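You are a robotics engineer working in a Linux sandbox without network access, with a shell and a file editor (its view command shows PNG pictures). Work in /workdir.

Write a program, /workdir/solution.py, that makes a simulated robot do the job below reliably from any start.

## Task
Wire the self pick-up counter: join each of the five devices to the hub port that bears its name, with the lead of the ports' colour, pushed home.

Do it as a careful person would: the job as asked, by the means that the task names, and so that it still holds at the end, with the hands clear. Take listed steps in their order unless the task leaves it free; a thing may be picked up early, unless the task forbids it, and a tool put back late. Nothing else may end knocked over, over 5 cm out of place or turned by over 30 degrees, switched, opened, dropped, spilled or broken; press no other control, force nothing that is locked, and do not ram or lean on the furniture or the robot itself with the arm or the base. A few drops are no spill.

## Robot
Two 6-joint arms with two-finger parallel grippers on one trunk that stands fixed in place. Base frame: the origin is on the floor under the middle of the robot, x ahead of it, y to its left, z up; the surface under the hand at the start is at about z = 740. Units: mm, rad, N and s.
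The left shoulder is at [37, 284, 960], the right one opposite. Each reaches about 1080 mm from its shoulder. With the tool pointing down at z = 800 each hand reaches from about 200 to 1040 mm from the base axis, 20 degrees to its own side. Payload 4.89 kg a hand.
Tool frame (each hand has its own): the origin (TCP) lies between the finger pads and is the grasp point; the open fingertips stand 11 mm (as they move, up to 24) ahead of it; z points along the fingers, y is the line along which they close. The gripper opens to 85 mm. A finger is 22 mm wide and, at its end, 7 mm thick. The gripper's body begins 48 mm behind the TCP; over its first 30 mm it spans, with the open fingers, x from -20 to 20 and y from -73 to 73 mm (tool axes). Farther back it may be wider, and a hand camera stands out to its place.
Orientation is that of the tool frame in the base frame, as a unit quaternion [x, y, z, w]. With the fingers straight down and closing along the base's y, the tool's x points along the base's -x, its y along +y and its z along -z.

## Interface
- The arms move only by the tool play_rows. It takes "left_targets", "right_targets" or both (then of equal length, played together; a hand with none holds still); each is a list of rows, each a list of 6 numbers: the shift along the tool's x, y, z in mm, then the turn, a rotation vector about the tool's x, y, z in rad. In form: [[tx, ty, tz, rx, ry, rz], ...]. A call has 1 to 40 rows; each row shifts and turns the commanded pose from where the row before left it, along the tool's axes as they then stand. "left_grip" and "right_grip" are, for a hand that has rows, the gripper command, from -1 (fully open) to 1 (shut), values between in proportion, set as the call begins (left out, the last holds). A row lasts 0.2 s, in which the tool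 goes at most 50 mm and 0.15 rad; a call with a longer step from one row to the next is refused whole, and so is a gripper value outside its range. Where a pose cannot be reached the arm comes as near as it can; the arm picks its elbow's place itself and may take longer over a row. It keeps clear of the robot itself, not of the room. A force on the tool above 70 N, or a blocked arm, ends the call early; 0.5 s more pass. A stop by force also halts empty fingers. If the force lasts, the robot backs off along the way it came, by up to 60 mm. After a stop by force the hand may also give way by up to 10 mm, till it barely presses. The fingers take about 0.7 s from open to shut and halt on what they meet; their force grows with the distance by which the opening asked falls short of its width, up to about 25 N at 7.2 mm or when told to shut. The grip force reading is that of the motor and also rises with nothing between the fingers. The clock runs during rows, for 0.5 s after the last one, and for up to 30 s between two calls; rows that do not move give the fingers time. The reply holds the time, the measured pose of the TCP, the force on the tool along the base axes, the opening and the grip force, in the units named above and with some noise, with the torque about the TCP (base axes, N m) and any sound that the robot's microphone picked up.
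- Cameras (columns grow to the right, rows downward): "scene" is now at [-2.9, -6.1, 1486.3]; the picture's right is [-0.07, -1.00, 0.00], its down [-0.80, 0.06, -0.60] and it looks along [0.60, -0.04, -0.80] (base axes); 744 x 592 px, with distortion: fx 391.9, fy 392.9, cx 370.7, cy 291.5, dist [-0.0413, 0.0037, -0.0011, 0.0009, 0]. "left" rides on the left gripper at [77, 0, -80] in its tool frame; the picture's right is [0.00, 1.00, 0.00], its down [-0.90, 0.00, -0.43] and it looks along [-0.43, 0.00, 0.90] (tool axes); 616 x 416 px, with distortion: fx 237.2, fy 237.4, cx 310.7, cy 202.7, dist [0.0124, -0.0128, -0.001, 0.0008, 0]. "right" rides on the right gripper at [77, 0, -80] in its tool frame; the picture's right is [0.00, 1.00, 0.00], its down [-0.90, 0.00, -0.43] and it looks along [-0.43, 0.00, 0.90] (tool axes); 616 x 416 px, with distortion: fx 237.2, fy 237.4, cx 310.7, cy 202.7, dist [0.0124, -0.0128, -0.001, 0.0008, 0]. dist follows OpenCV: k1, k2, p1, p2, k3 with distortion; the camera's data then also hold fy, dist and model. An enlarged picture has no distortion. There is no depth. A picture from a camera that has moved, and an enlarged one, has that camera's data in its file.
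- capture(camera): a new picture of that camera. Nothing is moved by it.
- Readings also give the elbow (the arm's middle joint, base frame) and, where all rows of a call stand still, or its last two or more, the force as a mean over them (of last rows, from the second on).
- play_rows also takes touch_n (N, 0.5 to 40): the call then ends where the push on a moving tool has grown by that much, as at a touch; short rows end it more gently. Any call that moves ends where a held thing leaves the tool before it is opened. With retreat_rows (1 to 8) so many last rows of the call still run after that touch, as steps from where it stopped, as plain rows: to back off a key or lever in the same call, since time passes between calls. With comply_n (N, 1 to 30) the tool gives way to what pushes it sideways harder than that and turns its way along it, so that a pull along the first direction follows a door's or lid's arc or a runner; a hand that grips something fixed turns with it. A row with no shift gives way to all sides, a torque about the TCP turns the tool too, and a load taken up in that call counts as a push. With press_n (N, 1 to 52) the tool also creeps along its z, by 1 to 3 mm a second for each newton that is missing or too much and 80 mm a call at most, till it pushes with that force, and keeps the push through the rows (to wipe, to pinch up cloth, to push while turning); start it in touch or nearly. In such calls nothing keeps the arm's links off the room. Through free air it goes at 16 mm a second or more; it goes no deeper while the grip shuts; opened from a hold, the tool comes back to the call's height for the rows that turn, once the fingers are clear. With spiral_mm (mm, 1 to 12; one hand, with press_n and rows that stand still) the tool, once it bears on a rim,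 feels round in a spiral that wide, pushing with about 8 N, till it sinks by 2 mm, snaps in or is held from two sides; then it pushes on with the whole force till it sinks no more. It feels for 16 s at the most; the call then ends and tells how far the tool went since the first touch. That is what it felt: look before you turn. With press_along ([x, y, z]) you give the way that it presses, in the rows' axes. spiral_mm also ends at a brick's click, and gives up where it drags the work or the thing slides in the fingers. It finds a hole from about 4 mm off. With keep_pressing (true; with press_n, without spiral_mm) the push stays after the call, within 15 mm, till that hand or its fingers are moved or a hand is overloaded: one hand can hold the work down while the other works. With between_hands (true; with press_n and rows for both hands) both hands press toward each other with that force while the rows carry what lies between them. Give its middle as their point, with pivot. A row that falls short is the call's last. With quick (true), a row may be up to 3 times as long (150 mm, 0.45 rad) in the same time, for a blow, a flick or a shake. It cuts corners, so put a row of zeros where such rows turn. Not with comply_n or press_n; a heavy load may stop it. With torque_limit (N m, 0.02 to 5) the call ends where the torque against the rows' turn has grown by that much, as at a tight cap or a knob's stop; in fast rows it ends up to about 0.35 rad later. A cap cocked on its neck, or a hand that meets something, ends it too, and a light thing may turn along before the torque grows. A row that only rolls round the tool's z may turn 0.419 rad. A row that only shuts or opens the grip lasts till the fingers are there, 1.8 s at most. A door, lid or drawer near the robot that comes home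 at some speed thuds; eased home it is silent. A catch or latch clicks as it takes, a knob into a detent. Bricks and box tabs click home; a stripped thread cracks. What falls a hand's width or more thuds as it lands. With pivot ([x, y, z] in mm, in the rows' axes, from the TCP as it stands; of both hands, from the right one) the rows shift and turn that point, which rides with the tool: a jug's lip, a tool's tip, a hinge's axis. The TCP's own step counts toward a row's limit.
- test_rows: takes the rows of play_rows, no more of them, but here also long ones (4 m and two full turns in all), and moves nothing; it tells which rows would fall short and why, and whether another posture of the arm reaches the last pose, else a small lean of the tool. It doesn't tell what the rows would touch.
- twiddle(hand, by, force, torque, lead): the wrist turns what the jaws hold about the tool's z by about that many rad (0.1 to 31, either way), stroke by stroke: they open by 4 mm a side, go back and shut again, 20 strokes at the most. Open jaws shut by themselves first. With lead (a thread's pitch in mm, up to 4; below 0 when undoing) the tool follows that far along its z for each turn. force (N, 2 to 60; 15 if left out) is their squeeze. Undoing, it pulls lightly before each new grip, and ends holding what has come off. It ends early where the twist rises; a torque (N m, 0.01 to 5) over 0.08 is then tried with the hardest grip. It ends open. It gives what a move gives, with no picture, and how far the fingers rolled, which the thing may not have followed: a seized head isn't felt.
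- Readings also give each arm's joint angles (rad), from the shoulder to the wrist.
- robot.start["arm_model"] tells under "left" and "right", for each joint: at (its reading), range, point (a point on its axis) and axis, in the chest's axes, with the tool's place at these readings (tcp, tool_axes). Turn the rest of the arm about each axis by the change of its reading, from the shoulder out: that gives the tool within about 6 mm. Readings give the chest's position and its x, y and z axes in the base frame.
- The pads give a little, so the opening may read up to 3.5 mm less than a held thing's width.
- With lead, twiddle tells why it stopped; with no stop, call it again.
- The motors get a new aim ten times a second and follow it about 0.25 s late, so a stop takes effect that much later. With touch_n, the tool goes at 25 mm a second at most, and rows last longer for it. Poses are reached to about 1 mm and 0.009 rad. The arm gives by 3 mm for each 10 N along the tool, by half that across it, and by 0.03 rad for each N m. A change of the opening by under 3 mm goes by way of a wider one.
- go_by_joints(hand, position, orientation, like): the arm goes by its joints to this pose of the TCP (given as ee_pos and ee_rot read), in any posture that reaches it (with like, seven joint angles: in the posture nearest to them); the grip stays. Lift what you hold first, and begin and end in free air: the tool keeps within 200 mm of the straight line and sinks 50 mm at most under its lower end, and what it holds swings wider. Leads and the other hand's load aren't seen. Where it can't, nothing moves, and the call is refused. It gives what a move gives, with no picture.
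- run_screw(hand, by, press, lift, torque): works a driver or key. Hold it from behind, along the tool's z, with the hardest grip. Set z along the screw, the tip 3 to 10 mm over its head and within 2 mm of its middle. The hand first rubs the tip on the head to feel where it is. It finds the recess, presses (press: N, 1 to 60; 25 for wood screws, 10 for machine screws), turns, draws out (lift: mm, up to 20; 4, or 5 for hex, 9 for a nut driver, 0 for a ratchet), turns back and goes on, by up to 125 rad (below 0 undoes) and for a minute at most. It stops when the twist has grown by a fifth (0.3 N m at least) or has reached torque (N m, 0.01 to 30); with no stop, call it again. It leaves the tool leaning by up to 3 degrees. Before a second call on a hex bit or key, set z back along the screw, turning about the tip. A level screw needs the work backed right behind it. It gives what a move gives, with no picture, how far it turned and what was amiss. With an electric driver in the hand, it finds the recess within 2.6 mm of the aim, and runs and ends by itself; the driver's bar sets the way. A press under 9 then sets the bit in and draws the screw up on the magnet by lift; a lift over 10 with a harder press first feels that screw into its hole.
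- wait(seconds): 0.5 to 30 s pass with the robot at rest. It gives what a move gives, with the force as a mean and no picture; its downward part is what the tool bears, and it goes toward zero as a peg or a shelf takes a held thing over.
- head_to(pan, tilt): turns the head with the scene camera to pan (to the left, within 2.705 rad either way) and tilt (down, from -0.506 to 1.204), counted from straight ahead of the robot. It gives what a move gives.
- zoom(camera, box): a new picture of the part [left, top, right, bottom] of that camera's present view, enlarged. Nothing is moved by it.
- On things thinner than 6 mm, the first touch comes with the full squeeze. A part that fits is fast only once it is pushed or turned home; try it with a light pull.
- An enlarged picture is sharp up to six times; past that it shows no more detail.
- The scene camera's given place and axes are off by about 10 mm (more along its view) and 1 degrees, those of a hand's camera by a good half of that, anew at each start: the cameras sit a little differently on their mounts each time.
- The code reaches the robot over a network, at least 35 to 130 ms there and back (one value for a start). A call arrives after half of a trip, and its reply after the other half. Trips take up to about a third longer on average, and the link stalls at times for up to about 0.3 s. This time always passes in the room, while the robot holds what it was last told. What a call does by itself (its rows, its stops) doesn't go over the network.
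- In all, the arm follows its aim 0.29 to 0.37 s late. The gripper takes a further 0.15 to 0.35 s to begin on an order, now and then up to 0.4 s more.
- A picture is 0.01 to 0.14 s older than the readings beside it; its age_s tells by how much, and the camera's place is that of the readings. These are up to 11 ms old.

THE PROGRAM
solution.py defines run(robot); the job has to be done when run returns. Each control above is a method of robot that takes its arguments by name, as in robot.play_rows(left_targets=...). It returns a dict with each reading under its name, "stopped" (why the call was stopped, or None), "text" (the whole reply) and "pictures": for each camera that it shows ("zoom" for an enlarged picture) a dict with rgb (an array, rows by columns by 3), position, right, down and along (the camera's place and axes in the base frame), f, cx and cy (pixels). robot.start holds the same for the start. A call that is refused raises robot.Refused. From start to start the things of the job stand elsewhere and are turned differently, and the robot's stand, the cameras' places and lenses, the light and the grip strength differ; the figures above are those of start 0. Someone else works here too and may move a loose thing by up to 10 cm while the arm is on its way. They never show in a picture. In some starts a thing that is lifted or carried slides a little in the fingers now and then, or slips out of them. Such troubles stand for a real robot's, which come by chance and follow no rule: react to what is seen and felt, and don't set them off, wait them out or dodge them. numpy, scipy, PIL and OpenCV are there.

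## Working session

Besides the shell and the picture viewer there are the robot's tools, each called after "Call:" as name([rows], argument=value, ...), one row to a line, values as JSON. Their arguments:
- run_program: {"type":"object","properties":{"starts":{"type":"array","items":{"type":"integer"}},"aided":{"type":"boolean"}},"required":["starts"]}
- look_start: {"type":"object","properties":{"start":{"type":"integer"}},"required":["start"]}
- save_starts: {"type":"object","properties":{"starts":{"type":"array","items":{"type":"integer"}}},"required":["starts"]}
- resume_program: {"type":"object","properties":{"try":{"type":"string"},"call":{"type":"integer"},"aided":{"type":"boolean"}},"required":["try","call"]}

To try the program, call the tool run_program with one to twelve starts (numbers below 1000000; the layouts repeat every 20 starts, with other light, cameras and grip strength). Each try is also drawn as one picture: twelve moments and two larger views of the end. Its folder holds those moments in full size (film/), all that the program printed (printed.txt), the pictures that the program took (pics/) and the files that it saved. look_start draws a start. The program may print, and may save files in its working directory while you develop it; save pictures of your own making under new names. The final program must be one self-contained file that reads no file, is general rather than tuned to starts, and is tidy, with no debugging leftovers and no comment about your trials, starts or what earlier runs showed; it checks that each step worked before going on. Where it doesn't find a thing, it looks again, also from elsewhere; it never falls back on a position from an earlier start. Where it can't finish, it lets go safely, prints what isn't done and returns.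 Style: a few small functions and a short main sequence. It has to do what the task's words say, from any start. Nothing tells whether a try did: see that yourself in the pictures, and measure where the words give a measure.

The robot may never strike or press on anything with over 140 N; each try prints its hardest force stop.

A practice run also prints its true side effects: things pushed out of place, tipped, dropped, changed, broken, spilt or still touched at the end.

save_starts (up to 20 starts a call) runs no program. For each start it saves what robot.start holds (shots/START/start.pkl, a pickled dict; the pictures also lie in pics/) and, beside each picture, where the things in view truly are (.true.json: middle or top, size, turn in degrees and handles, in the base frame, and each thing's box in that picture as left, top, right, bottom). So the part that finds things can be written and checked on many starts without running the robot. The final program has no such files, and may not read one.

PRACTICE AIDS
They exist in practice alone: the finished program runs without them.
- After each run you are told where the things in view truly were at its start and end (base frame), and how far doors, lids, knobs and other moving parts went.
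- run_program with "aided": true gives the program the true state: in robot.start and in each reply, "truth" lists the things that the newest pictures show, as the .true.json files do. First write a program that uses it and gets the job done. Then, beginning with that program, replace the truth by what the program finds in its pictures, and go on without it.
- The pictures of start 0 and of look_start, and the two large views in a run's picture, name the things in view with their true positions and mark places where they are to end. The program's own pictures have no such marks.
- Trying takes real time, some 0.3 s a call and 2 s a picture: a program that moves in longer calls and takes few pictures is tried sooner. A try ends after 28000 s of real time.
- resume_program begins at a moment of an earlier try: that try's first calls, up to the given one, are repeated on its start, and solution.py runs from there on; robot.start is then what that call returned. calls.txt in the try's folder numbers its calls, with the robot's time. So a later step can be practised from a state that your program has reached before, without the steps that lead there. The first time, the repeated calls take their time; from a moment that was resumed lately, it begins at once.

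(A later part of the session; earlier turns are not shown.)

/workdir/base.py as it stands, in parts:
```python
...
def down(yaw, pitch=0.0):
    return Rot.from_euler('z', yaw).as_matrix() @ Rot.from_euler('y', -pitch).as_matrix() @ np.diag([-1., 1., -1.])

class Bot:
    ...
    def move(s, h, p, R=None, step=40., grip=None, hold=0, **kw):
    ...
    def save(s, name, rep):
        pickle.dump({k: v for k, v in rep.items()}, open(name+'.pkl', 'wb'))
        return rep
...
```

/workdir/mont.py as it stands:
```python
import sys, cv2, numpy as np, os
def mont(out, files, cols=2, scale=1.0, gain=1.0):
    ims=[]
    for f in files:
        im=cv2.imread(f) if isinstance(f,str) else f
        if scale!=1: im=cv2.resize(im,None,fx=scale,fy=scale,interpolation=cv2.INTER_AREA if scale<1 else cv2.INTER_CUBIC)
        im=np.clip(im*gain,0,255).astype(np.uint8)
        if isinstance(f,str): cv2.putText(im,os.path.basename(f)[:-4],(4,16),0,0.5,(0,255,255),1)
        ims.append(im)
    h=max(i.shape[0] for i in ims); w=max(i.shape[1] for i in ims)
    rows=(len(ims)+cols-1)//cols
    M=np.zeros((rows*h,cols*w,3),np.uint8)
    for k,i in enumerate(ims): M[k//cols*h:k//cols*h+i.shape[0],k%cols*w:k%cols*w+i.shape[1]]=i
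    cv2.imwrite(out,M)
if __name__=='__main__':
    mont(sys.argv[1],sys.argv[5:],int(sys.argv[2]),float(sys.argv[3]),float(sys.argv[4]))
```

View /workdir/tmp/a.png

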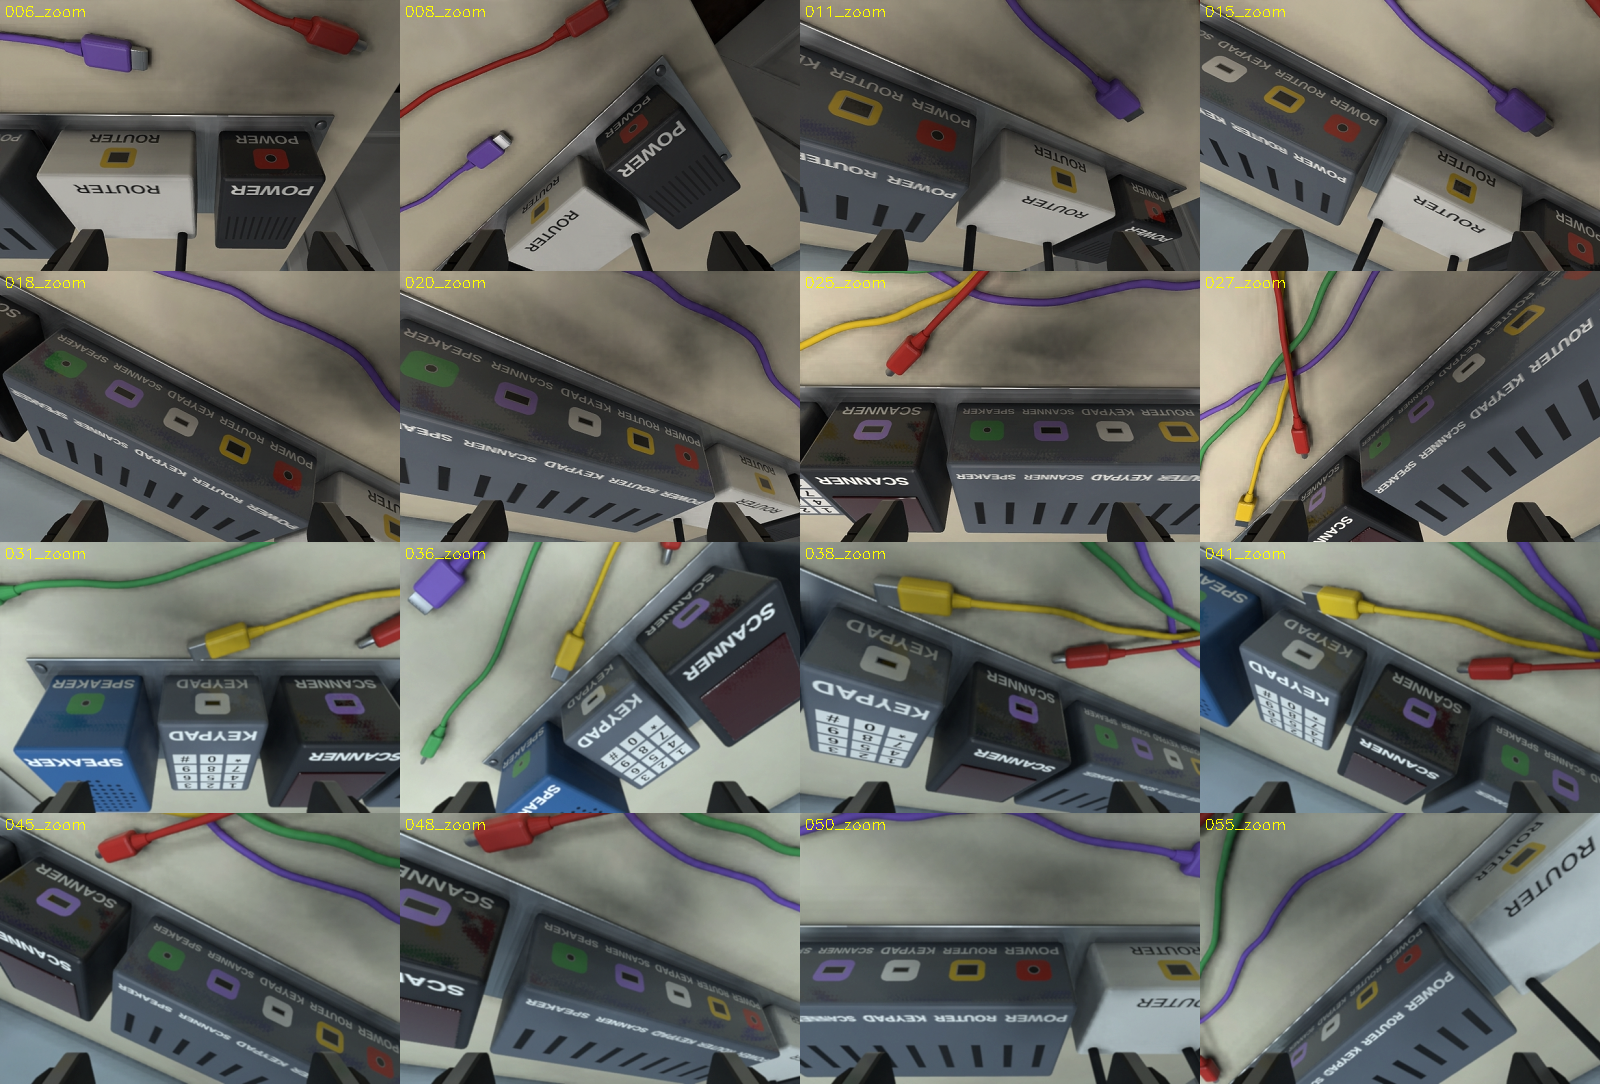

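```bash
cd /workdir; cat > dev.py <<'EOF'
import numpy as np, cv2, pickle, glob, json
from scipy.spatial.transform import Rotation as Rot
from scipy.optimize import least_squares
from mont import mont
np.set_printoptions(suppress=True, precision=3, linewidth=160)
def load(f): return pickle.load(open(f,'rb'))
def camR(p): return np.column_stack([p['right'],p['down'],p['along']])
def proj(p,X,dm=None):
    C=Rot.from_matrix(camR(p)).as_matrix(); o=np.array(p['position']); f=p['f']
    if dm is not None:
        o=o+C@dm[:3]; C=C@Rot.from_rotvec(dm[3:6]).as_matrix()
        if len(dm)>6: f=f*(1+dm[6])
    Y=(np.asarray(X)-o)@C
    return Y[...,:2]/Y[...,2:]*f+[p['cx'],p['cy']]
def rect(p,o,u,v,w,h,s,dm=None):
    a=np.arange(-w/2,w/2+1e-6,s); b=np.arange(-h/2,h/2+1e-6,s)
    X=np.array(o)+a[None,:,None]*np.array(u)+b[:,None,None]*np.array(v)
    uv=proj(p,X,dm).astype(np.float32)
    return cv2.remap(np.ascontiguousarray(p['rgb']),uv[...,0],uv[...,1],cv2.INTER_CUBIC)
EOF
python3 -c "
from dev import *
ims=[]
for f in sorted(glob.glob('runs/004_start0/v*.pkl')):
    r=load(f); h=f.split('_')[-1][:-4]; p=r['pictures']['zoom']
    if h+'_ee_pos' not in r: print(r.keys()); break
    R=Rot.from_quat(r[h+'_ee_rot']).as_matrix()
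    print(f[-12:], R.T@(p['position']-np.array(r[h+'_ee_pos'])), Rot.from_matrix(R.T@camR(p)).as_rotvec(), p['f'],p['cx'],p['cy'],p['age_s'])
for f in sorted(glob.glob('runs/004_start0/v*.pkl')):
    p=load(f)['pictures']['zoom']
    ims.append(rect(p,[645,0,775],[0,-1,0],[0,0,-1],750,50,0.5)[...,::-1])
mont('tmp/a.png',ims,1,1,1.3)
"
```

```text
dict_keys(['stopped', 'text', '1.66 times; it has an f, cx and cy of its own', 'pictures'])
```

View /workdir/tmp/a.png

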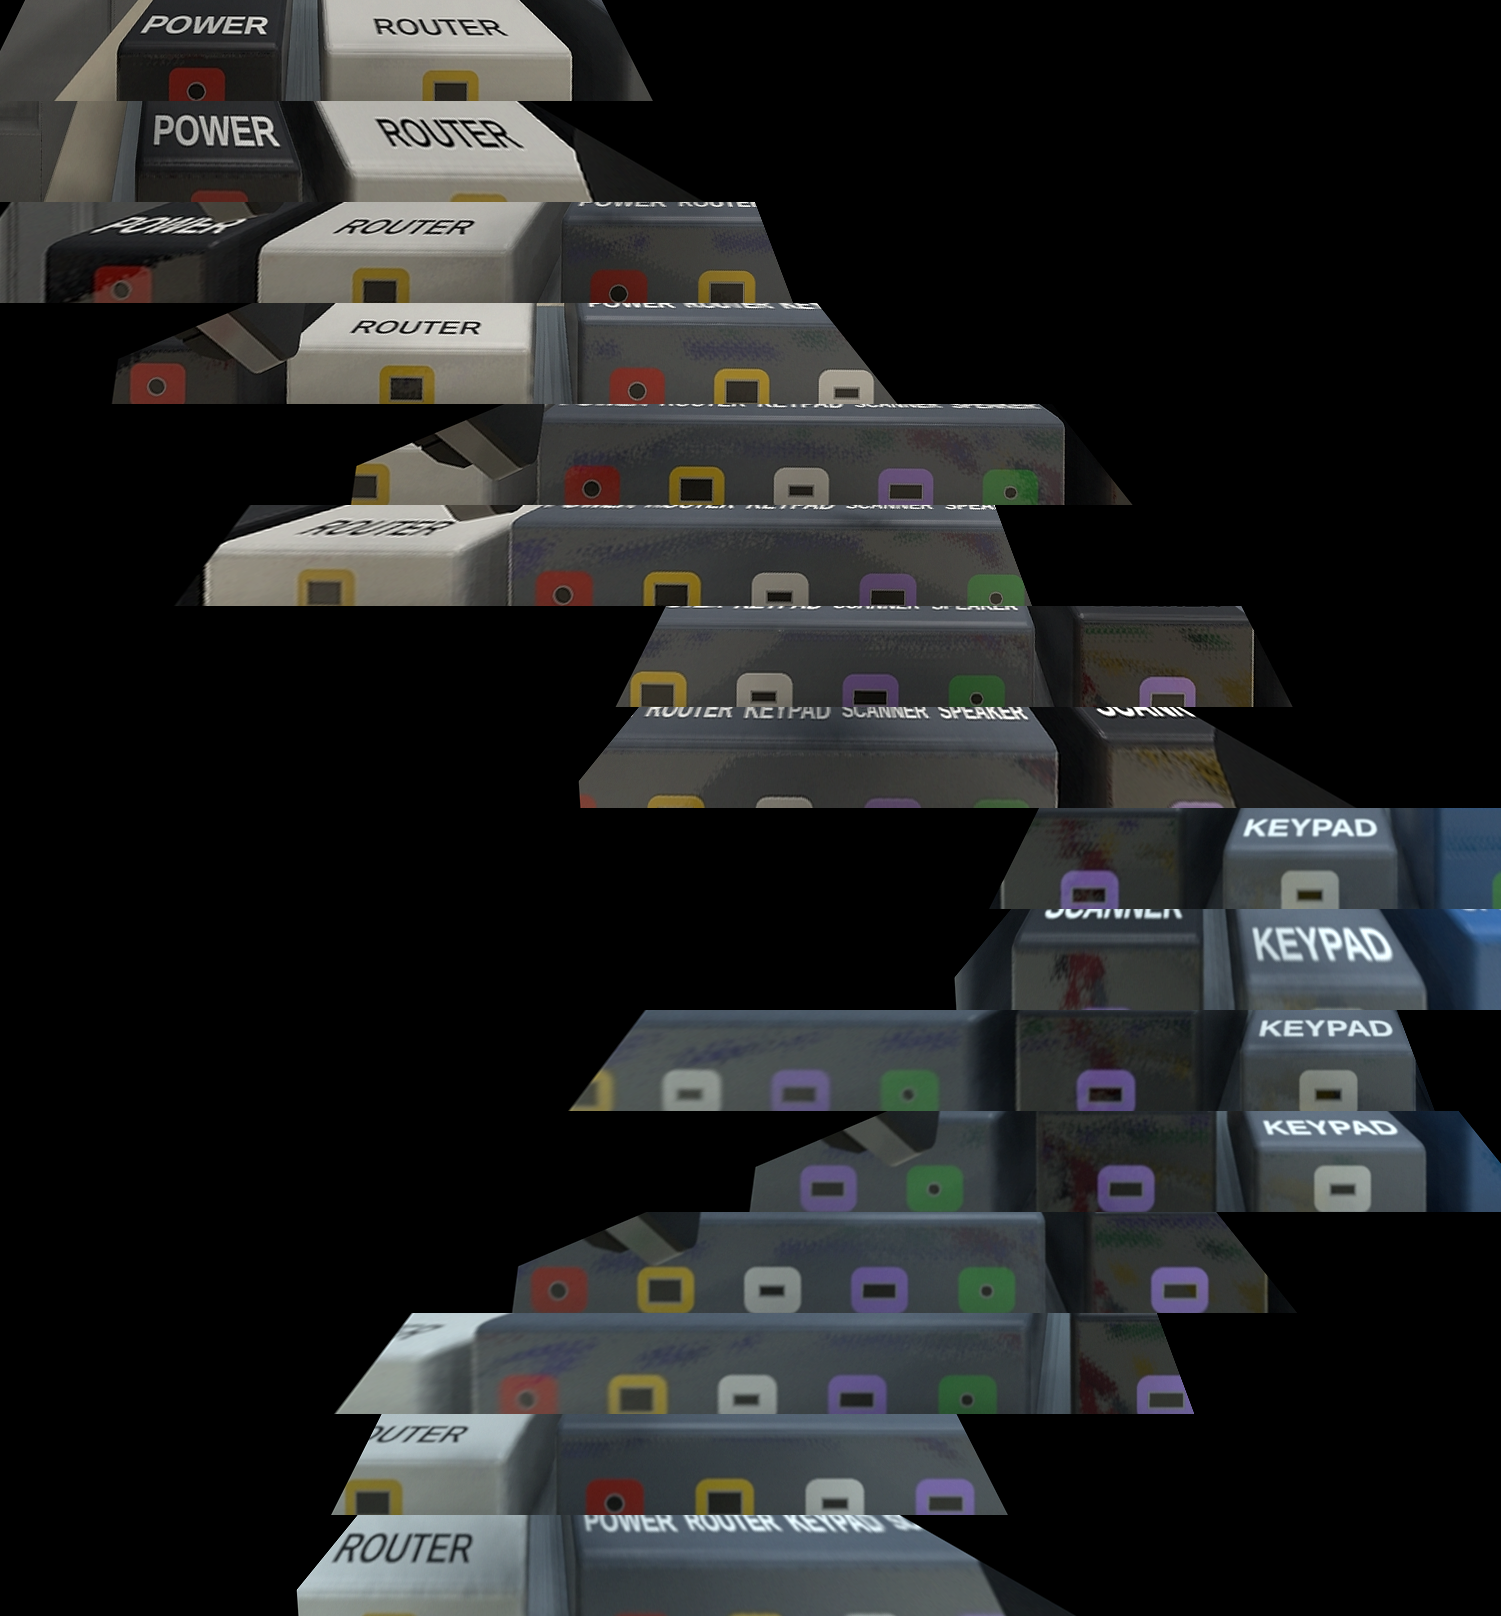

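```bash
cd /workdir; cat > ba1.py <<'EOF'
from dev import *
files=sorted(glob.glob('runs/004_start0/v*.pkl'))
P=[(0 if 'left' in f else 1,load(f)['pictures']['zoom']) for f in files]
ys=np.array([258,143,61,13,-35,-83,-131,-210,-305,-400.])
pts=np.array([[625,y,772] for y in ys],float)
dm=np.zeros((2,7))
W,H=26.,22.
def find(p,o,d,rng,s=0.2):
    im=rect(p,o,[0,-1,0],[0,0,-1],W+2*rng+6,H+2*rng+6,s,d).astype(np.float32)
    im=cv2.GaussianBlur(im,(0,0),1.5)
    gx=np.linalg.norm(cv2.Sobel(im,-1,1,0),axis=2); gy=np.linalg.norm(cv2.Sobel(im,-1,0,1),axis=2)
    gx=cv2.blur(gx,(1,int(12/s)|1)); gy=cv2.blur(gy,(int(16/s)|1,1))
    k=5 if rng<4 else 13
    ex=cv2.dilate(gx,np.ones((1,k))); ey=cv2.dilate(gy,np.ones((k,1)))
    a,b=int(W/2/s),int(H/2/s)
    sc=np.minimum(np.minimum(np.roll(ex,a,1),np.roll(ex,-a,1)),np.minimum(np.roll(ey,b,0),np.roll(ey,-b,0)))
    sc=sc[b+10:-b-10,a+10:-a-10]
    j,i=np.unravel_index(sc.argmax(),sc.shape); q=sc.max(); j+=b+10;i+=a+10
    def peak(g,c):
        lo=max(c-9,1); m=lo+g[lo:c+10].argmax()
        if m>=len(g)-1: return m
        return m+0.5*(g[m-1]-g[m+1])/(g[m-1]-2*g[m]+g[m+1]-1e-9)
    l,r,t,bo=peak(gx[j],i-a),peak(gx[j],i+a),peak(gy[:,i],j-b),peak(gy[:,i],j+b)
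    cx,cy=(l+r)/2*s-(W+2*rng+6)/2,(t+bo)/2*s-(H+2*rng+6)/2
    return np.array(o)+[0,-cx,-cy],(r-l)*s,(bo-t)*s,q
for it,rng in enumerate((14,5,2,2)):
    obs=[]
    for k,(h,p) in enumerate(P):
        for j,o in enumerate(pts):
            uv=proj(p,o+np.array([[0,a,b] for a in(-15,15) for b in(-13,13)]),dm[h])
            if uv.min()<0 or uv[:,0].max()>615 or uv[:,1].max()>416: continue
            X,w,hh,q=find(p,o,dm[h],rng)
            if q>15: obs.append((k,j,proj(p,X,dm[h]),w,hh,q))
    def res(x):
        d=x[:14].reshape(2,7); Q=x[14:].reshape(-1,3)
        return np.concatenate([proj(P[k][1],Q[j],d[P[k][0]])-uv for k,j,uv,*_ in obs]+[d[:,6]*(1000 if it<3 else 10),(Q-pts).ravel()*.01,d[:,:3].ravel()*.02])
    r=least_squares(res,np.r_[dm.ravel(),pts.ravel()],loss='cauchy',f_scale=1.5 if it<2 else .5)
    dm=r.x[:14].reshape(2,7); pts=r.x[14:].reshape(-1,3)
    print(it,len(obs),np.median(np.abs(r.fun[:2*len(obs)])),np.median([o[3] for o in obs]),np.median([o[4] for o in obs]))
    W,H=np.median([o[3] for o in obs]),np.median([o[4] for o in obs])
print(np.round(dm,4).tolist());print(pts)
for o,e in zip(obs,r.fun[:2*len(obs)].reshape(-1,2)): print(o[0],o[1],e.round(2),np.round(o[3:],1), end=' | ')
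pickle.dump((dm,pts),open('tmp/ba0.pkl','wb'))
mont('tmp/a.png',[rect(p,[pts[:,0].mean(),-60,780],[0,-1,0],[0,0,-1],760,80,0.5,dm[h])[...,::-1] for h,p in [P[i] for i in (0,3,4,6,8,12)]],1,1,1.3)
EOF
python3 ba1.py
```

```text
0 61 0.48005340318078993 24.99162293672562 20.77834834456444
1 66 0.36999347914620273 23.49762413352728 19.30590095072985
2 63 0.20718742562107195 23.17818462252617 19.184566015005114
3 62 0.17478367727048294 23.161691753938797 19.225577597320083
[[-0.678, 0.5093, 8.9443, -0.0031, -0.0066, -0.0092, -0.0051], [0.652, -1.8555, 14.1157, -0.005, 0.0014, -0.0015, 0.002]]
[[ 625.035  267.365  756.422]
 [ 625.134  154.823  761.312]
 [ 625.09    62.502  762.593]
 [ 625.334   19.364  775.293]
 [ 625.413  -24.601  775.245]
 [ 625.261  -68.579  775.447]
 [ 625.207 -115.325  763.491]
 [ 625.585 -199.947  762.056]
 [ 624.828 -280.366  769.063]
 [ 622.197 -400.859  771.397]]
0 0 [0.06 0.03] [21.5 19.3 47.2] | 0 1 [-0.19 -0.45] [24.7 18.8 68.5] | 1 0 [-0.19 -0.15] [21.5 19.  40.6] | 1 1 [ 0.06 -0.15] [24.7 18.3 48.5] | 2 0 [-1.05 -0.12] [23.1 19.2 34.8] | 2 1 [-0.19  0.08] [24.7 18.7 65.1] | 2 2 [-0.05  0.21] [23.3 19.6 31.5] | 2 3 [-0.03  0.03] [23.2 19.1 95.3] | 3 0 [-0.    0.34] [21.5 19.4 51.8] | 3 1 [ 0.06 -0.14] [24.8 18.7 78.9] | 3 2 [ 0.19 -0.09] [23.2 19.6 41.3] | 3 3 [ 0.48 -0.16] [ 23.1  19.1 117.9] | 4 2 [0.03 0.59] [23.4 19.7 31. ] | 4 3 [0.01 0.39] [23.2 19.1 98.6] | 4 4 [0.18 0.39] [ 23.1  19.1 143.7] | 4 5 [0.09 0.37] [23.  19.1 75.9] | 4 6 [-0.04  0.27] [22.1 19.9 27.1] | 5 1 [0.12 0.08] [24.8 18.7 37.3] | 5 2 [-0.5  -0.18] [24.5 19.7 37.2] | 5 3 [ 0.02 -0.03] [ 23.2  19.1 101.4] | 5 4 [ 0.04 -0.04] [ 23.1  19.1 139.8] | 5 5 [0.03 0.04] [23.1 19.1 65.7] | 6 4 [0.44 0.09] [ 23.1  19.2 145.2] | 6 5 [ 0.49 -0.08] [23.1 18.9 65. ] | 6 6 [0.4  0.09]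 [22.1 19.8 23. ] | 6 7 [ 1.57 -0.14] [24.9 20.3 53.4] | 7 3 [-0.13 -0.48] [23.1 19.1 87.8] | 7 4 [-0.29 -0.32] [ 23.   19.1 130.2] | 7 5 [-0.47 -0.33] [23.  19.1 49.9] | 7 6 [-0.67  0.07] [22.  19.8 17.8] | 7 7 [-0.39  0.01] [23.  19.8 39.9] | 8 7 [0.1  0.53] [24.9 20.5 37.4] | 8 8 [ 0.02 -0.15] [22.9 16.5 44.9] | 9 7 [0.06 2.82] [23.5 20.6 30.4] | 9 8 [0.2 0.8] [23.1 16.1 32.2] | 9 9 [-0. -0.] [19.5 17.3 15.7] | 10 4 [-0.04 -0.23] [23.3 19.3 49.4] | 10 5 [ 0.19 -0.01] [23.2 19.1 27.2] | 10 7 [-0.11  0.22] [25.  20.6 32. ] | 10 8 [0.2  0.06] [23.  16.5 42.1] | 11 5 [-0.33 -0.26] [23.2 19.2 45.1] | 11 6 [-0.03 -0.16] [22.1 20.2 15.3] | 11 7 [ 0.01 -0.3 ] [25.  20.6 33.6] | 11 8 [-0.2  -0.98] [23.  16.6 51.6] | 12 2 [0.44 0.  ] [23.1 20.  18.4] | 12 3 [-0.31 -0.26] [23.3 19.2 61.8] | 12 4 [-0.23 -0.33] [23.3 19.3 97.6] | 12 5 [-0.03 -0.17] [23.2 19.2 52.9] | 12 6 [ 0.03 -0.14] [22.1 20.3 16.3] | 12 7 [ 0.09 -0.14] [25.8 20.6 36.7] | 13 3 [0.21 0.25] [23.3 19.2 40. ] | 13 4 [-0.11  0.28] [23.3 19.3 90.6] | 13 5 [-0.12  0.47] [23.1 19.2 48.6] | 14 1 [0.07 0.01] [24.6 18.6 38.1] | 14 2 [-0.34 -0.08] [23.1 20.  23.8] | 14 3 [-0.56 -0.03] [23.2 19.5 57.3] | 14 4 [-0.18 -0.12] [ 23.3  19.5 108.4] | 14 5 [-0.19 -0.15] [23.2 19.4 56.1] | 15 1 [0.82 1.06] [24.8 18.6 27.6] | 15 3 [0.69 0.79] [23.5 19.8 41.2] | 15 4 [0.99 0.47] [23.6 19.8 65.9] | 15 5 [0.69 0.53] [23.  19.6 30.1] | 
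```

View /workdir/tmp/a.png

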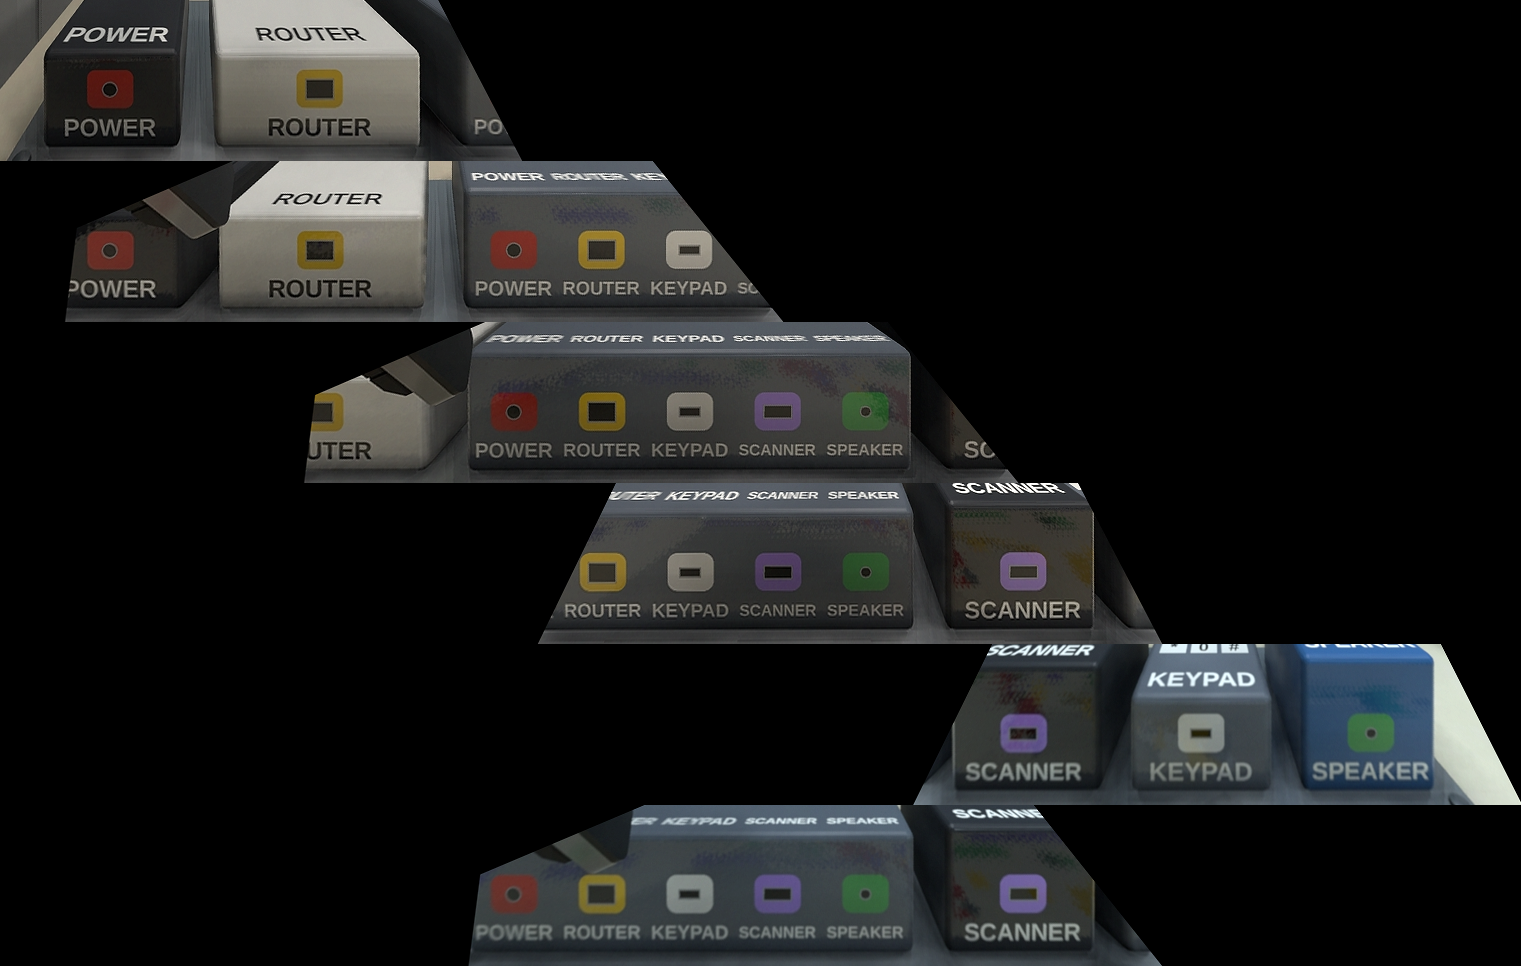

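```bash
cd /workdir; sed -i 's/^ys=.*/ys=np.array([265,160,63.3,19.3,-24.7,-68.7,-112.7,-191.7,-280.5,-365.5])/; s/\[625,y,772\]/[625.3,y,775.3]/; s/^dm=np.zeros.*/dm=pickle.load(open("tmp\/ba0.pkl","rb"))[0]/; s/^W,H=26.,22./W,H=23.1,19.2/; s/enumerate((14,5,2,2))/enumerate((3,2,2,2))/' ba1.py; python3 ba1.py
```

```text
0 63 0.27061920833153863 23.166480898857117 19.15823140665889
1 63 0.2700992995393108 23.14092901647091 19.143532592058182
2 63 0.18527171404298315 23.14135201945901 19.14327590763569
3 63 0.18808329052676243 23.13471453934908 19.14108359217644
[[-0.6767, 0.6562, 8.6419, -0.0015, -0.0064, -0.0086, -0.0029], [1.0724, -1.789, 15.5154, -0.0044, -0.0004, -0.0013, -0.0059]]
[[ 625.068  265.258  775.361]
 [ 625.174  160.236  775.222]
 [ 625.272   63.336  775.131]
 [ 625.237   19.343  775.232]
 [ 625.343  -24.564  775.182]
 [ 625.188  -68.558  775.37 ]
 [ 625.017 -112.514  775.513]
 [ 625.024 -191.482  775.579]
 [ 624.762 -280.191  775.663]
 [ 624.134 -364.641  776.41 ]]
0 0 [ 0.07 -0.02] [23.1 19.1 48.7] | 0 1 [-0.1  -0.24] [23.1 19.2 66.3] | 1 0 [-0.15 -0.13] [23.1 19.1 41.8] | 1 1 [-0.11 -0.16] [23.2 19.1 51.3] | 2 0 [-0.2   0.24] [23.2 19.1 32.9] | 2 1 [-0.23  0.09] [23.2 19.2 68.7] | 2 2 [-0.1  -0.02] [23.2 19.1 31.7] | 2 3 [-0.08  0.08] [23.2 19.1 95.3] | 3 1 [0.27 0.01] [23.2 19.1 80.3] | 3 2 [ 0.41 -0.1 ] [23.1 19.1 38.1] | 3 3 [ 0.33 -0.01] [ 23.1  19.1 116.7] | 4 2 [-0.03  0.36] [23.1 19.1 29.2] | 4 3 [0.06 0.47] [23.2 19.1 97.6] | 4 4 [0.23 0.57] [ 23.1  19.1 147. ] | 4 5 [0.07 0.54] [23.1 19.1 75.9] | 4 6 [-0.12  0.43] [23.1 19.1 30.3] | 5 1 [0.06 0.05] [23.1 19.2 39.4] | 5 2 [-0.06 -0.08] [23.1 19.1 30.3] | 5 3 [0.06 0.03] [ 23.1  19.1 101.3] | 5 4 [0.1  0.08] [ 23.1  19.1 140.1] | 5 5 [0.06 0.13] [23.1 19.1 65.7] | 6 4 [0.52 0.07] [ 23.1  19.2 145.5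] | 6 5 [ 0.48 -0.07] [23.1 18.9 65. ] | 6 6 [ 0.42 -0.07] [23.1 19.  27.7] | 6 7 [ 0.05 -0.19] [ 23.   19.1 122.1] | 7 3 [-0.62 -0.39] [23.  19.1 85.5] | 7 4 [-0.5  -0.28] [ 23.   19.1 129.2] | 7 5 [-0.66 -0.23] [23.  19.1 50.3] | 7 6 [-0.84 -0.24] [23.  19.1 22.4] | 7 7 [-0.81 -0.17] [22.8 19.  73.5] | 8 7 [0.27 0.23] [23.1 19.1 77.4] | 8 8 [ 0.11 -0.12] [23.1 19.3 94.3] | 8 9 [ 0.13 -0.14] [23.  19.  26.7] | 9 7 [0.33 1.25] [23.2 19.6 62.9] | 9 8 [0.13 0.67] [23.3 19.7 69.8] | 9 9 [-0.04  0.32] [23.2 19.5 18.9] | 10 4 [-0.12 -0.29] [23.3 19.3 49.3] | 10 5 [ 0.14 -0.07] [23.1 19.1 27.2] | 10 7 [-0.06  0.08] [23.2 19.3 74.2] | 10 8 [0.09 0.1 ] [23.1 19.2 99.6] | 11 5 [-0.11 -0.25] [23.2 19.2 45.3] | 11 6 [ 0.03 -0.22] [23.2 19.1 21.3] | 11 7 [-0.44 -0.43] [23.3 19.2 79.6] | 11 8 [-0.1  -0.57] [ 23.1  19.3 113. ] | 12 3 [-0.24 -0.3 ] [23.3 19.2 61.2] | 12 4 [-0.19 -0.33] [23.3 19.3 96.8] | 12 5 [-0.08 -0.22] [23.2 19.2 52.8] | 12 6 [ 0.05 -0.16] [23.2 19.2 21.6] | 12 7 [ 0.11 -0.08] [23.2 19.2 93.1] | 13 2 [0.3  0.03] [22.9 19.  15.6] | 13 3 [0.18 0.18] [23.3 19.2 40.1] | 13 4 [-0.13  0.25] [23.3 19.3 90.7] | 13 5 [-0.23  0.39] [23.1 19.2 48.8] | 13 6 [-0.34  0.48] [23.1 19.1 19.6] | 14 2 [-0.99 -0.21] [23.1 19.1 27.7] | 14 3 [-0.88 -0.14] [23.3 19.5 57.7] | 14 4 [-0.29 -0.16] [ 23.3  19.6 108.4] | 14 5 [-0.17 -0.19] [23.3 19.4 56.2] | 15 1 [0.19 1.04] [23.1 18.9 38.2] | 15 2 [0.24 1.11] [23.3 19.5 17.4] | 15 3 [0.49 0.8 ] [23.5 19.8 40.9] | 15 4 [1.1  0.36] [23.6 19.8 65.7] | 15 5 [0.97 0.34] [23.  19.6 30. ] | 
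```

```bash
cd /workdir; cat > m1.py <<'EOF'
from dev import *
dm,pts=pickle.load(open('tmp/ba0.pkl','rb'))
T=json.load(open('shots/0/pics/000_scene.true.json'))['things']
files=sorted(glob.glob('runs/004_start0/v*.pkl'))
P=[(0 if 'left' in f else 1,load(f)['pictures']['zoom']) for f in files]
P.append((0,load('runs/003_start0/z2.pkl')['pictures']['zoom']))
P.append((0,load('runs/003_start0/c0.pkl')['pictures']['left']))
P.append((1,load('runs/003_start0/z5.pkl')['pictures']['zoom']))
ims=[]
for t in T:
    if 'plug' not in t['name']: continue
    a=np.radians(t['yaw']); u=np.array([-np.sin(a),np.cos(a),0]); v=np.cross([0,0,-1],u)
    c=np.array(t['centre'])
    n=0
    for h,p in P[::-1]:
        uv=proj(p,[c+22*u,c-22*u],dm[h])
        if uv.min()<0 or uv[:,0].max()>615 or uv[:,1].max()>416: continue
        im=rect(p,c,u,v,70,36,0.14,dm[h])[...,::-1].copy()
        for x in range(-30,31,5): cv2.line(im,(int((x+35)/.14),0),(int((x+35)/.14),25 if x%10==0 else 12),(255,255,255),1)
        cv2.line(im,(0,128),(15,128),(255,255,255),1)
        ims.append(im); n+=1
        if n==3: break
mont('tmp/a.png',ims,3,1,1.3)
EOF
python3 m1.py
```

```text
(no output)
```

View /workdir/tmp/a.png

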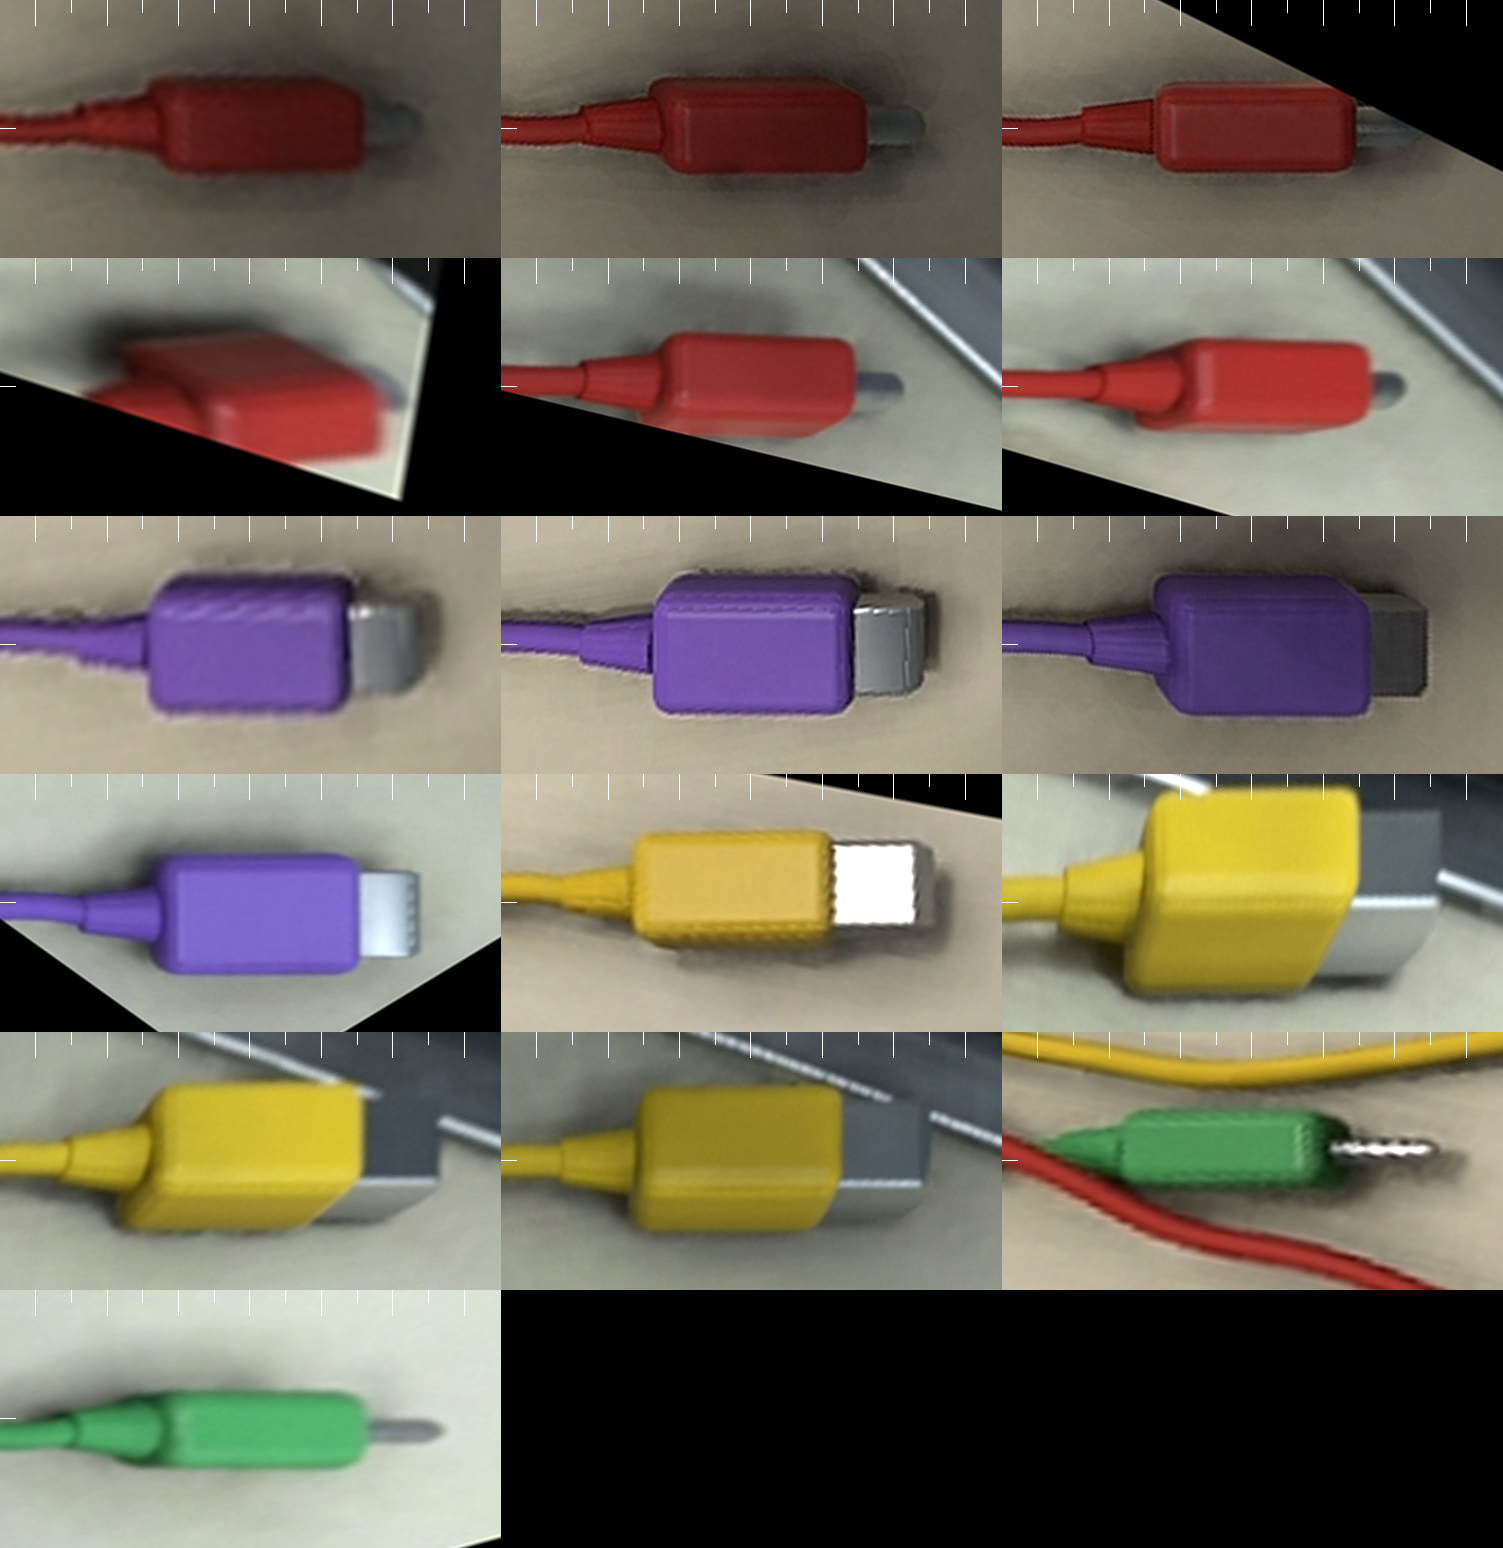

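```bash
cd /workdir; cat > e3.py <<'EOF'
TIP = dict(red=10, purple=9, yellow=13, green=14, white=6)
WID = dict(red=12, purple=17, yellow=15, green=11, white=14)
def plugs(truth, col):
    out = []
    for t in truth:
        if t['name'] == col+' plug':
            a = np.radians(t['yaw']); u = np.array([-np.sin(a), np.cos(a), 0])
            out.append((np.array(t['centre'])+u*(10-TIP[col])/2, np.arctan2(u[1], u[0])))
    return out
def g(w): return 1-w/42.5
def run(robot):
    b = Bot(robot)
    T = robot.start['truth']; print(type(T), str(T)[:300])
    T = T['things'] if isinstance(T, dict) else T
    h = 'left'
    b.move('right', [450, -420, 1000], down(0))
    b.move(h, [350, 200, 800], down(0), grip=g(25))
    for ax in (1, 2, 0):
        for sgn in (1, -1):
            for i in range(5):
                row = [0.]*6; row[ax] = 0.3*sgn
                r = robot.play_rows(left_targets=[row]); print(ax, sgn, r['left_ee_pos'], r['left_ee_rot'], r['clock'])
    b.move(h, [350, 200, 775], down(0))
    r = b.move(h, [350, 200, 750], down(0), step=2, touch_n=3); print(r['text'][:400])
    r = robot.wait(seconds=0.5); print(r['left_ee_pos'], r['left_force'])
    b.move(h, [350, 200, 800], down(0))
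    c, yaw = plugs(T, 'red')[0]
    R = down(yaw); u = np.array([np.cos(yaw), np.sin(yaw), 0])
    p = c - 1*u
    b.move(h, [p[0], p[1], 800], R, grip=g(24), hold=2)
    b.save('a0', robot.zoom(camera=h, box=[208, 180, 413, 320]))
    b.move(h, [p[0], p[1], 766], R, step=10, hold=2)
    b.save('a1', robot.zoom(camera=h, box=[208, 180, 413, 320]))
    b.move(h, [p[0], p[1], 766], R, grip=1, hold=2)
    b.save('a2', robot.zoom(camera=h, box=[208, 180, 413, 320]))
    b.move(h, [p[0], p[1], 810], R, step=10)
    b.move(h, [625.2-25-10, 265.2, 775.3+20], down(0), step=20, hold=2)
    b.save('a3', robot.zoom(camera=h, box=[208, 180, 413, 320]))
    b.save('a4', robot.capture(camera=h))
    b.save('a5', robot.zoom(camera='scene', box=[190, 220, 314, 320]))
EOF
cat base.py e3.py > solution.py
```

```text
(no output)
```

Call:
run_program(starts=[0], aided=true)

```text
start 0: the program ran to its end; ended at 51 s after 47 calls; force stops 0; side effects: counter red lead a is still touched; picture: runs/005_start0/film.png
truly, at the start (base frame, mm): red lead middle [512.0, 51.0, 747.0]; red plug middle [557.0, 289.0, 746.0], turned -16.0 degrees; red plug middle [586.0, -165.0, 748.0], turned -138.0 degrees; purple lead middle [542.0, -67.0, 742.0]; purple plug middle [568.0, 161.0, 745.0], turned -9.0 degrees; purple plug middle [510.0, -294.0, 745.0], turned 173.0 degrees; yellow lead middle [513.0, -46.0, 744.0]; yellow plug middle [454.0, 187.0, 746.0], turned 11.0 degrees; yellow plug middle [597.0, -273.0, 746.0], turned -160.0 degrees; green lead middle [535.0, -157.0, 744.0]; green plug middle [489.0, 102.0, 745.0], turned 12.0 degrees; green plug middle [569.0, -418.0, 745.0], turned -171.0 degrees; white lead middle [397.0, 12.0, 742.0]; white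 plug middle [409.0, 272.0, 745.0], turned -2.0 degrees; white plug middle [387.0, -248.0, 745.0], turned 178.0 degrees; battery middle [511.0, -517.0, 767.0], turned -90.0 degrees
truly, at the end (base frame, mm): red lead middle [521.0, 77.0, 751.0]; red plug middle [590.0, 266.0, 776.0], turned -90.0 degrees; red plug middle [582.0, -159.0, 746.0], turned -152.0 degrees; purple lead middle [542.0, -67.0, 742.0]; purple plug middle [568.0, 161.0, 745.0], turned -9.0 degrees; purple plug middle [510.0, -294.0, 745.0], turned 173.0 degrees; yellow lead middle [513.0, -46.0, 744.0]; yellow plug middle [454.0, 187.0, 746.0], turned 11.0 degrees; yellow plug middle [597.0, -273.0, 746.0], turned -160.0 degrees; green lead middle [535.0, -156.0, 744.0]; green plug middle [489.0, 102.0, 745.0], turned 12.0 degrees; green plug middle [569.0, -418.0, 745.0], turned -171.0 degrees; white lead middle [397.0, 12.0, 742.0]; white plug middle [409.0, 272.0, 745.0], turned -2.0 degrees; white plug middle [387.0, -248.0, 745.0], turned 178.0 degrees; tag barrel middle [421.0, -517.0, 772.0], turned -90.0 degrees
 [350.1, 200.6, 798.1] [0.0, 1.0, 0.0, -0.001] 18.6
2 -1 [350.0, 200.6, 798.1] [0.0, 1.0, 0.0, -0.001] 19.5
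2 -1 [351.1, 200.5, 799.1] [0.0, 1.0, 0.0, -0.001] 20.4
2 -1 [351.0, 200.5, 799.0] [0.0, 1.0, 0.0, -0.001] 21.4
2 -1 [351.0, 200.5, 799.0] [0.0, 1.0, 0.0, -0.001] 22.3
2 -1 [349.7, 200.5, 800.0] [0.0, 1.0, 0.0, -0.001] 23.2
0 1 [349.7, 200.5, 800.1] [0.0, 1.0, 0.0, -0.001] 24.2
0 1 [348.6, 200.5, 800.1] [0.0, 1.0, 0.0, -0.001] 25.1
0 1 [348.6, 200.5, 800.1] [0.0, 1.0, 0.0, -0.001] 26.0
0 1 [348.7, 199.6, 800.1] [0.0, 1.0, 0.0, -0.001] 27.0
0 1 [347.8, 199.5, 800.2] [0.0, 1.0, 0.0, -0.001] 27.9
0 -1 [347.7, 200.6, 800.0] [0.0, 1.0, 0.0, -0.001] 28.9
0 -1 [348.9, 200.4, 800.2] [0.0, 1.0, 0.0, -0.001] 29.8
0 -1 [348.9, 200.4, 800.2] [0.0, 1.0, 0.0, -0.001] 30.8
0 -1 [349.8, 200.4, 800.0] [0.0, 1.0, 0.0, -0.001] 31.7
0 -1 [349.8, 200.4, 799.9] [0.0, 1.0, 0.0, -0.001] 32.6
left to [350. 200. 775.] at [351.  200.  775.2] rot err [0.    0.004 0.   ] F [0.4, -0.3, 1.3] open 25.4 0.1 t 33.6 None
left to [350. 200. 750.] at [351.2 199.5 763.7] rot err [0.    0.002 0.   ] F [0.4, 0.7, 0.7] open 25.4 0.0 t 35.8 stopped in row 8 (left hand): the force on the tool changed by as much as was asked; the commanded pose now lies on the row's line, as far along as the tool got
clock: 35.8
left_ee_pos: [351.2, 199.5, 763.7]
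left_ee_rot: [0.0, 1.0, 0.0, -0.001]
left_force: [0.4, 0.7, 0.7]
left_wrist_torque: [0.0, 0.03, 0.03]
left_opening: 25.4
left_grip_force: 0.0
left_joint angles: [0.272, 0.241, 0.0, 2.539, 2.779, 1.571, 0.272]
left_elbow: [154.3, 384.5, 1369.2]
right_ee_pos: [448.3, -421.8, 999.3]
right_ee_rot: [0.0, 1.0, 0.0, 0.0]
right_force: [0.1, -0.3, 1.3]
right_w
[351.1, 199.5, 763.7] [0.6, -0.2, 0.3]
left to [350. 200. 800.] at [348.2 199.7 799.7] rot err [0.002 0.    0.   ] F [-0.3, -0.4, -0.4] open 25.4 0.1 t 37.9 None
left to [556.7 288.  800. ] at [554.3 288.2 801. ] rot err [ 0.0028 -0.0004  0.0001] F [-0.7, 0.6, 0.3] open 23.7 0.0 t 41.2 None
left to [556.7 288.  766. ] at [555.2 288.2 766.6] rot err [ 0.0028 -0.0004  0.0001] F [0.3, -0.1, 0.9] open 23.7 0.1 t 43.2 None
left to [556.7 288.  766. ] at [555.2 288.1 766.7] rot err [ 0.004  -0.002   0.0001] F [0.3, -0.6, -1.0] open 12.1 24.8 t 45.5 None
left to [556.7 288.  810. ] at [555.3 287.8 810.5] rot err [ 0.0028 -0.0004  0.0001] F [0.5, -0.2, -0.6] open 12.1 24.8 t 47.4 None
left to [590.2 265.2 795.3] at [588.2 265.8 796.8] rot err [ 0.    -0.002  0.   ] F [-0.3, -1.7, 0.2] open 12.1 25.4 t 50.7 None
```

```bash
cd /workdir; head -19 runs/005_start0/printed.txt | cut -c1-150; cd runs/005_start0/pics; python3 /workdir/mont.py /workdir/tmp/a.png 2 1 1.3 0[1-9]*zoom.png 0[1-9]*left.png
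```

```text
<class 'list'> [{'name': 'red lead', 'centre': [512.0, 51.0, 747.0], 'corners': [[551.0, 268.0, 746.0], [572.0, -149.0, 750.0], [572.0, -149.0, 750.0]
right to [ 450. -420. 1000.] at [ 448.2 -422.1  999. ] rot err [-0.004 -0.002  0.   ] F [-0.2, -0.3, 0.5] open 85.2 0.0 t 1.8 None
left to [350. 200. 800.] at [349.9 198.5 798.3] rot err [0. 0. 0.] F [-0.8, 0.3, -0.8] open 25.4 0.1 t 4.5 None
1 1 [350.6, 199.3, 798.2] [0.0, 1.0, -0.001, -0.001] 5.4
1 1 [351.0, 200.5, 799.1] [0.0, 1.0, -0.001, -0.001] 6.4
1 1 [350.0, 200.4, 799.1] [0.0, 1.0, 0.0, -0.001] 7.3
1 1 [350.0, 200.4, 799.1] [0.0, 1.0, 0.0, -0.001] 8.2
1 1 [351.1, 200.3, 799.1] [0.0, 1.0, 0.0, -0.001] 9.2
1 -1 [351.1, 200.3, 799.1] [0.0, 1.0, 0.0, -0.001] 10.1
1 -1 [349.8, 200.5, 799.0] [0.0, 1.0, 0.0, -0.001] 11.1
1 -1 [349.8, 200.5, 799.0] [0.0, 1.0, 0.0, -0.001] 12.0
1 -1 [349.8, 200.5, 799.0] [0.0, 1.0, 0.0, -0.001] 12.9
1 -1 [349.8, 200.5, 799.0] [0.0, 1.0, 0.0, -0.001] 13.9
2 1 [351.0, 199.5, 799.2] [0.0, 1.0, 0.0, -0.001] 14.8
2 1 [349.9, 200.4, 799.3] [0.0, 1.0, -0.001, -0.001] 15.7
2 1 [350.1, 200.6, 798.1] [0.0, 1.0, 0.0, -0.001] 16.7
2 1 [350.0, 200.6, 798.1] [0.0, 1.0, 0.0, -0.001] 17.6
2 1 [350.1, 200.6, 798.1] [0.0, 1.0, 0.0, -0.001] 18.6
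2 -1 [350.0, 200.6, 798.1] [0.0, 1.0, 0.0, -0.001] 19.5
```

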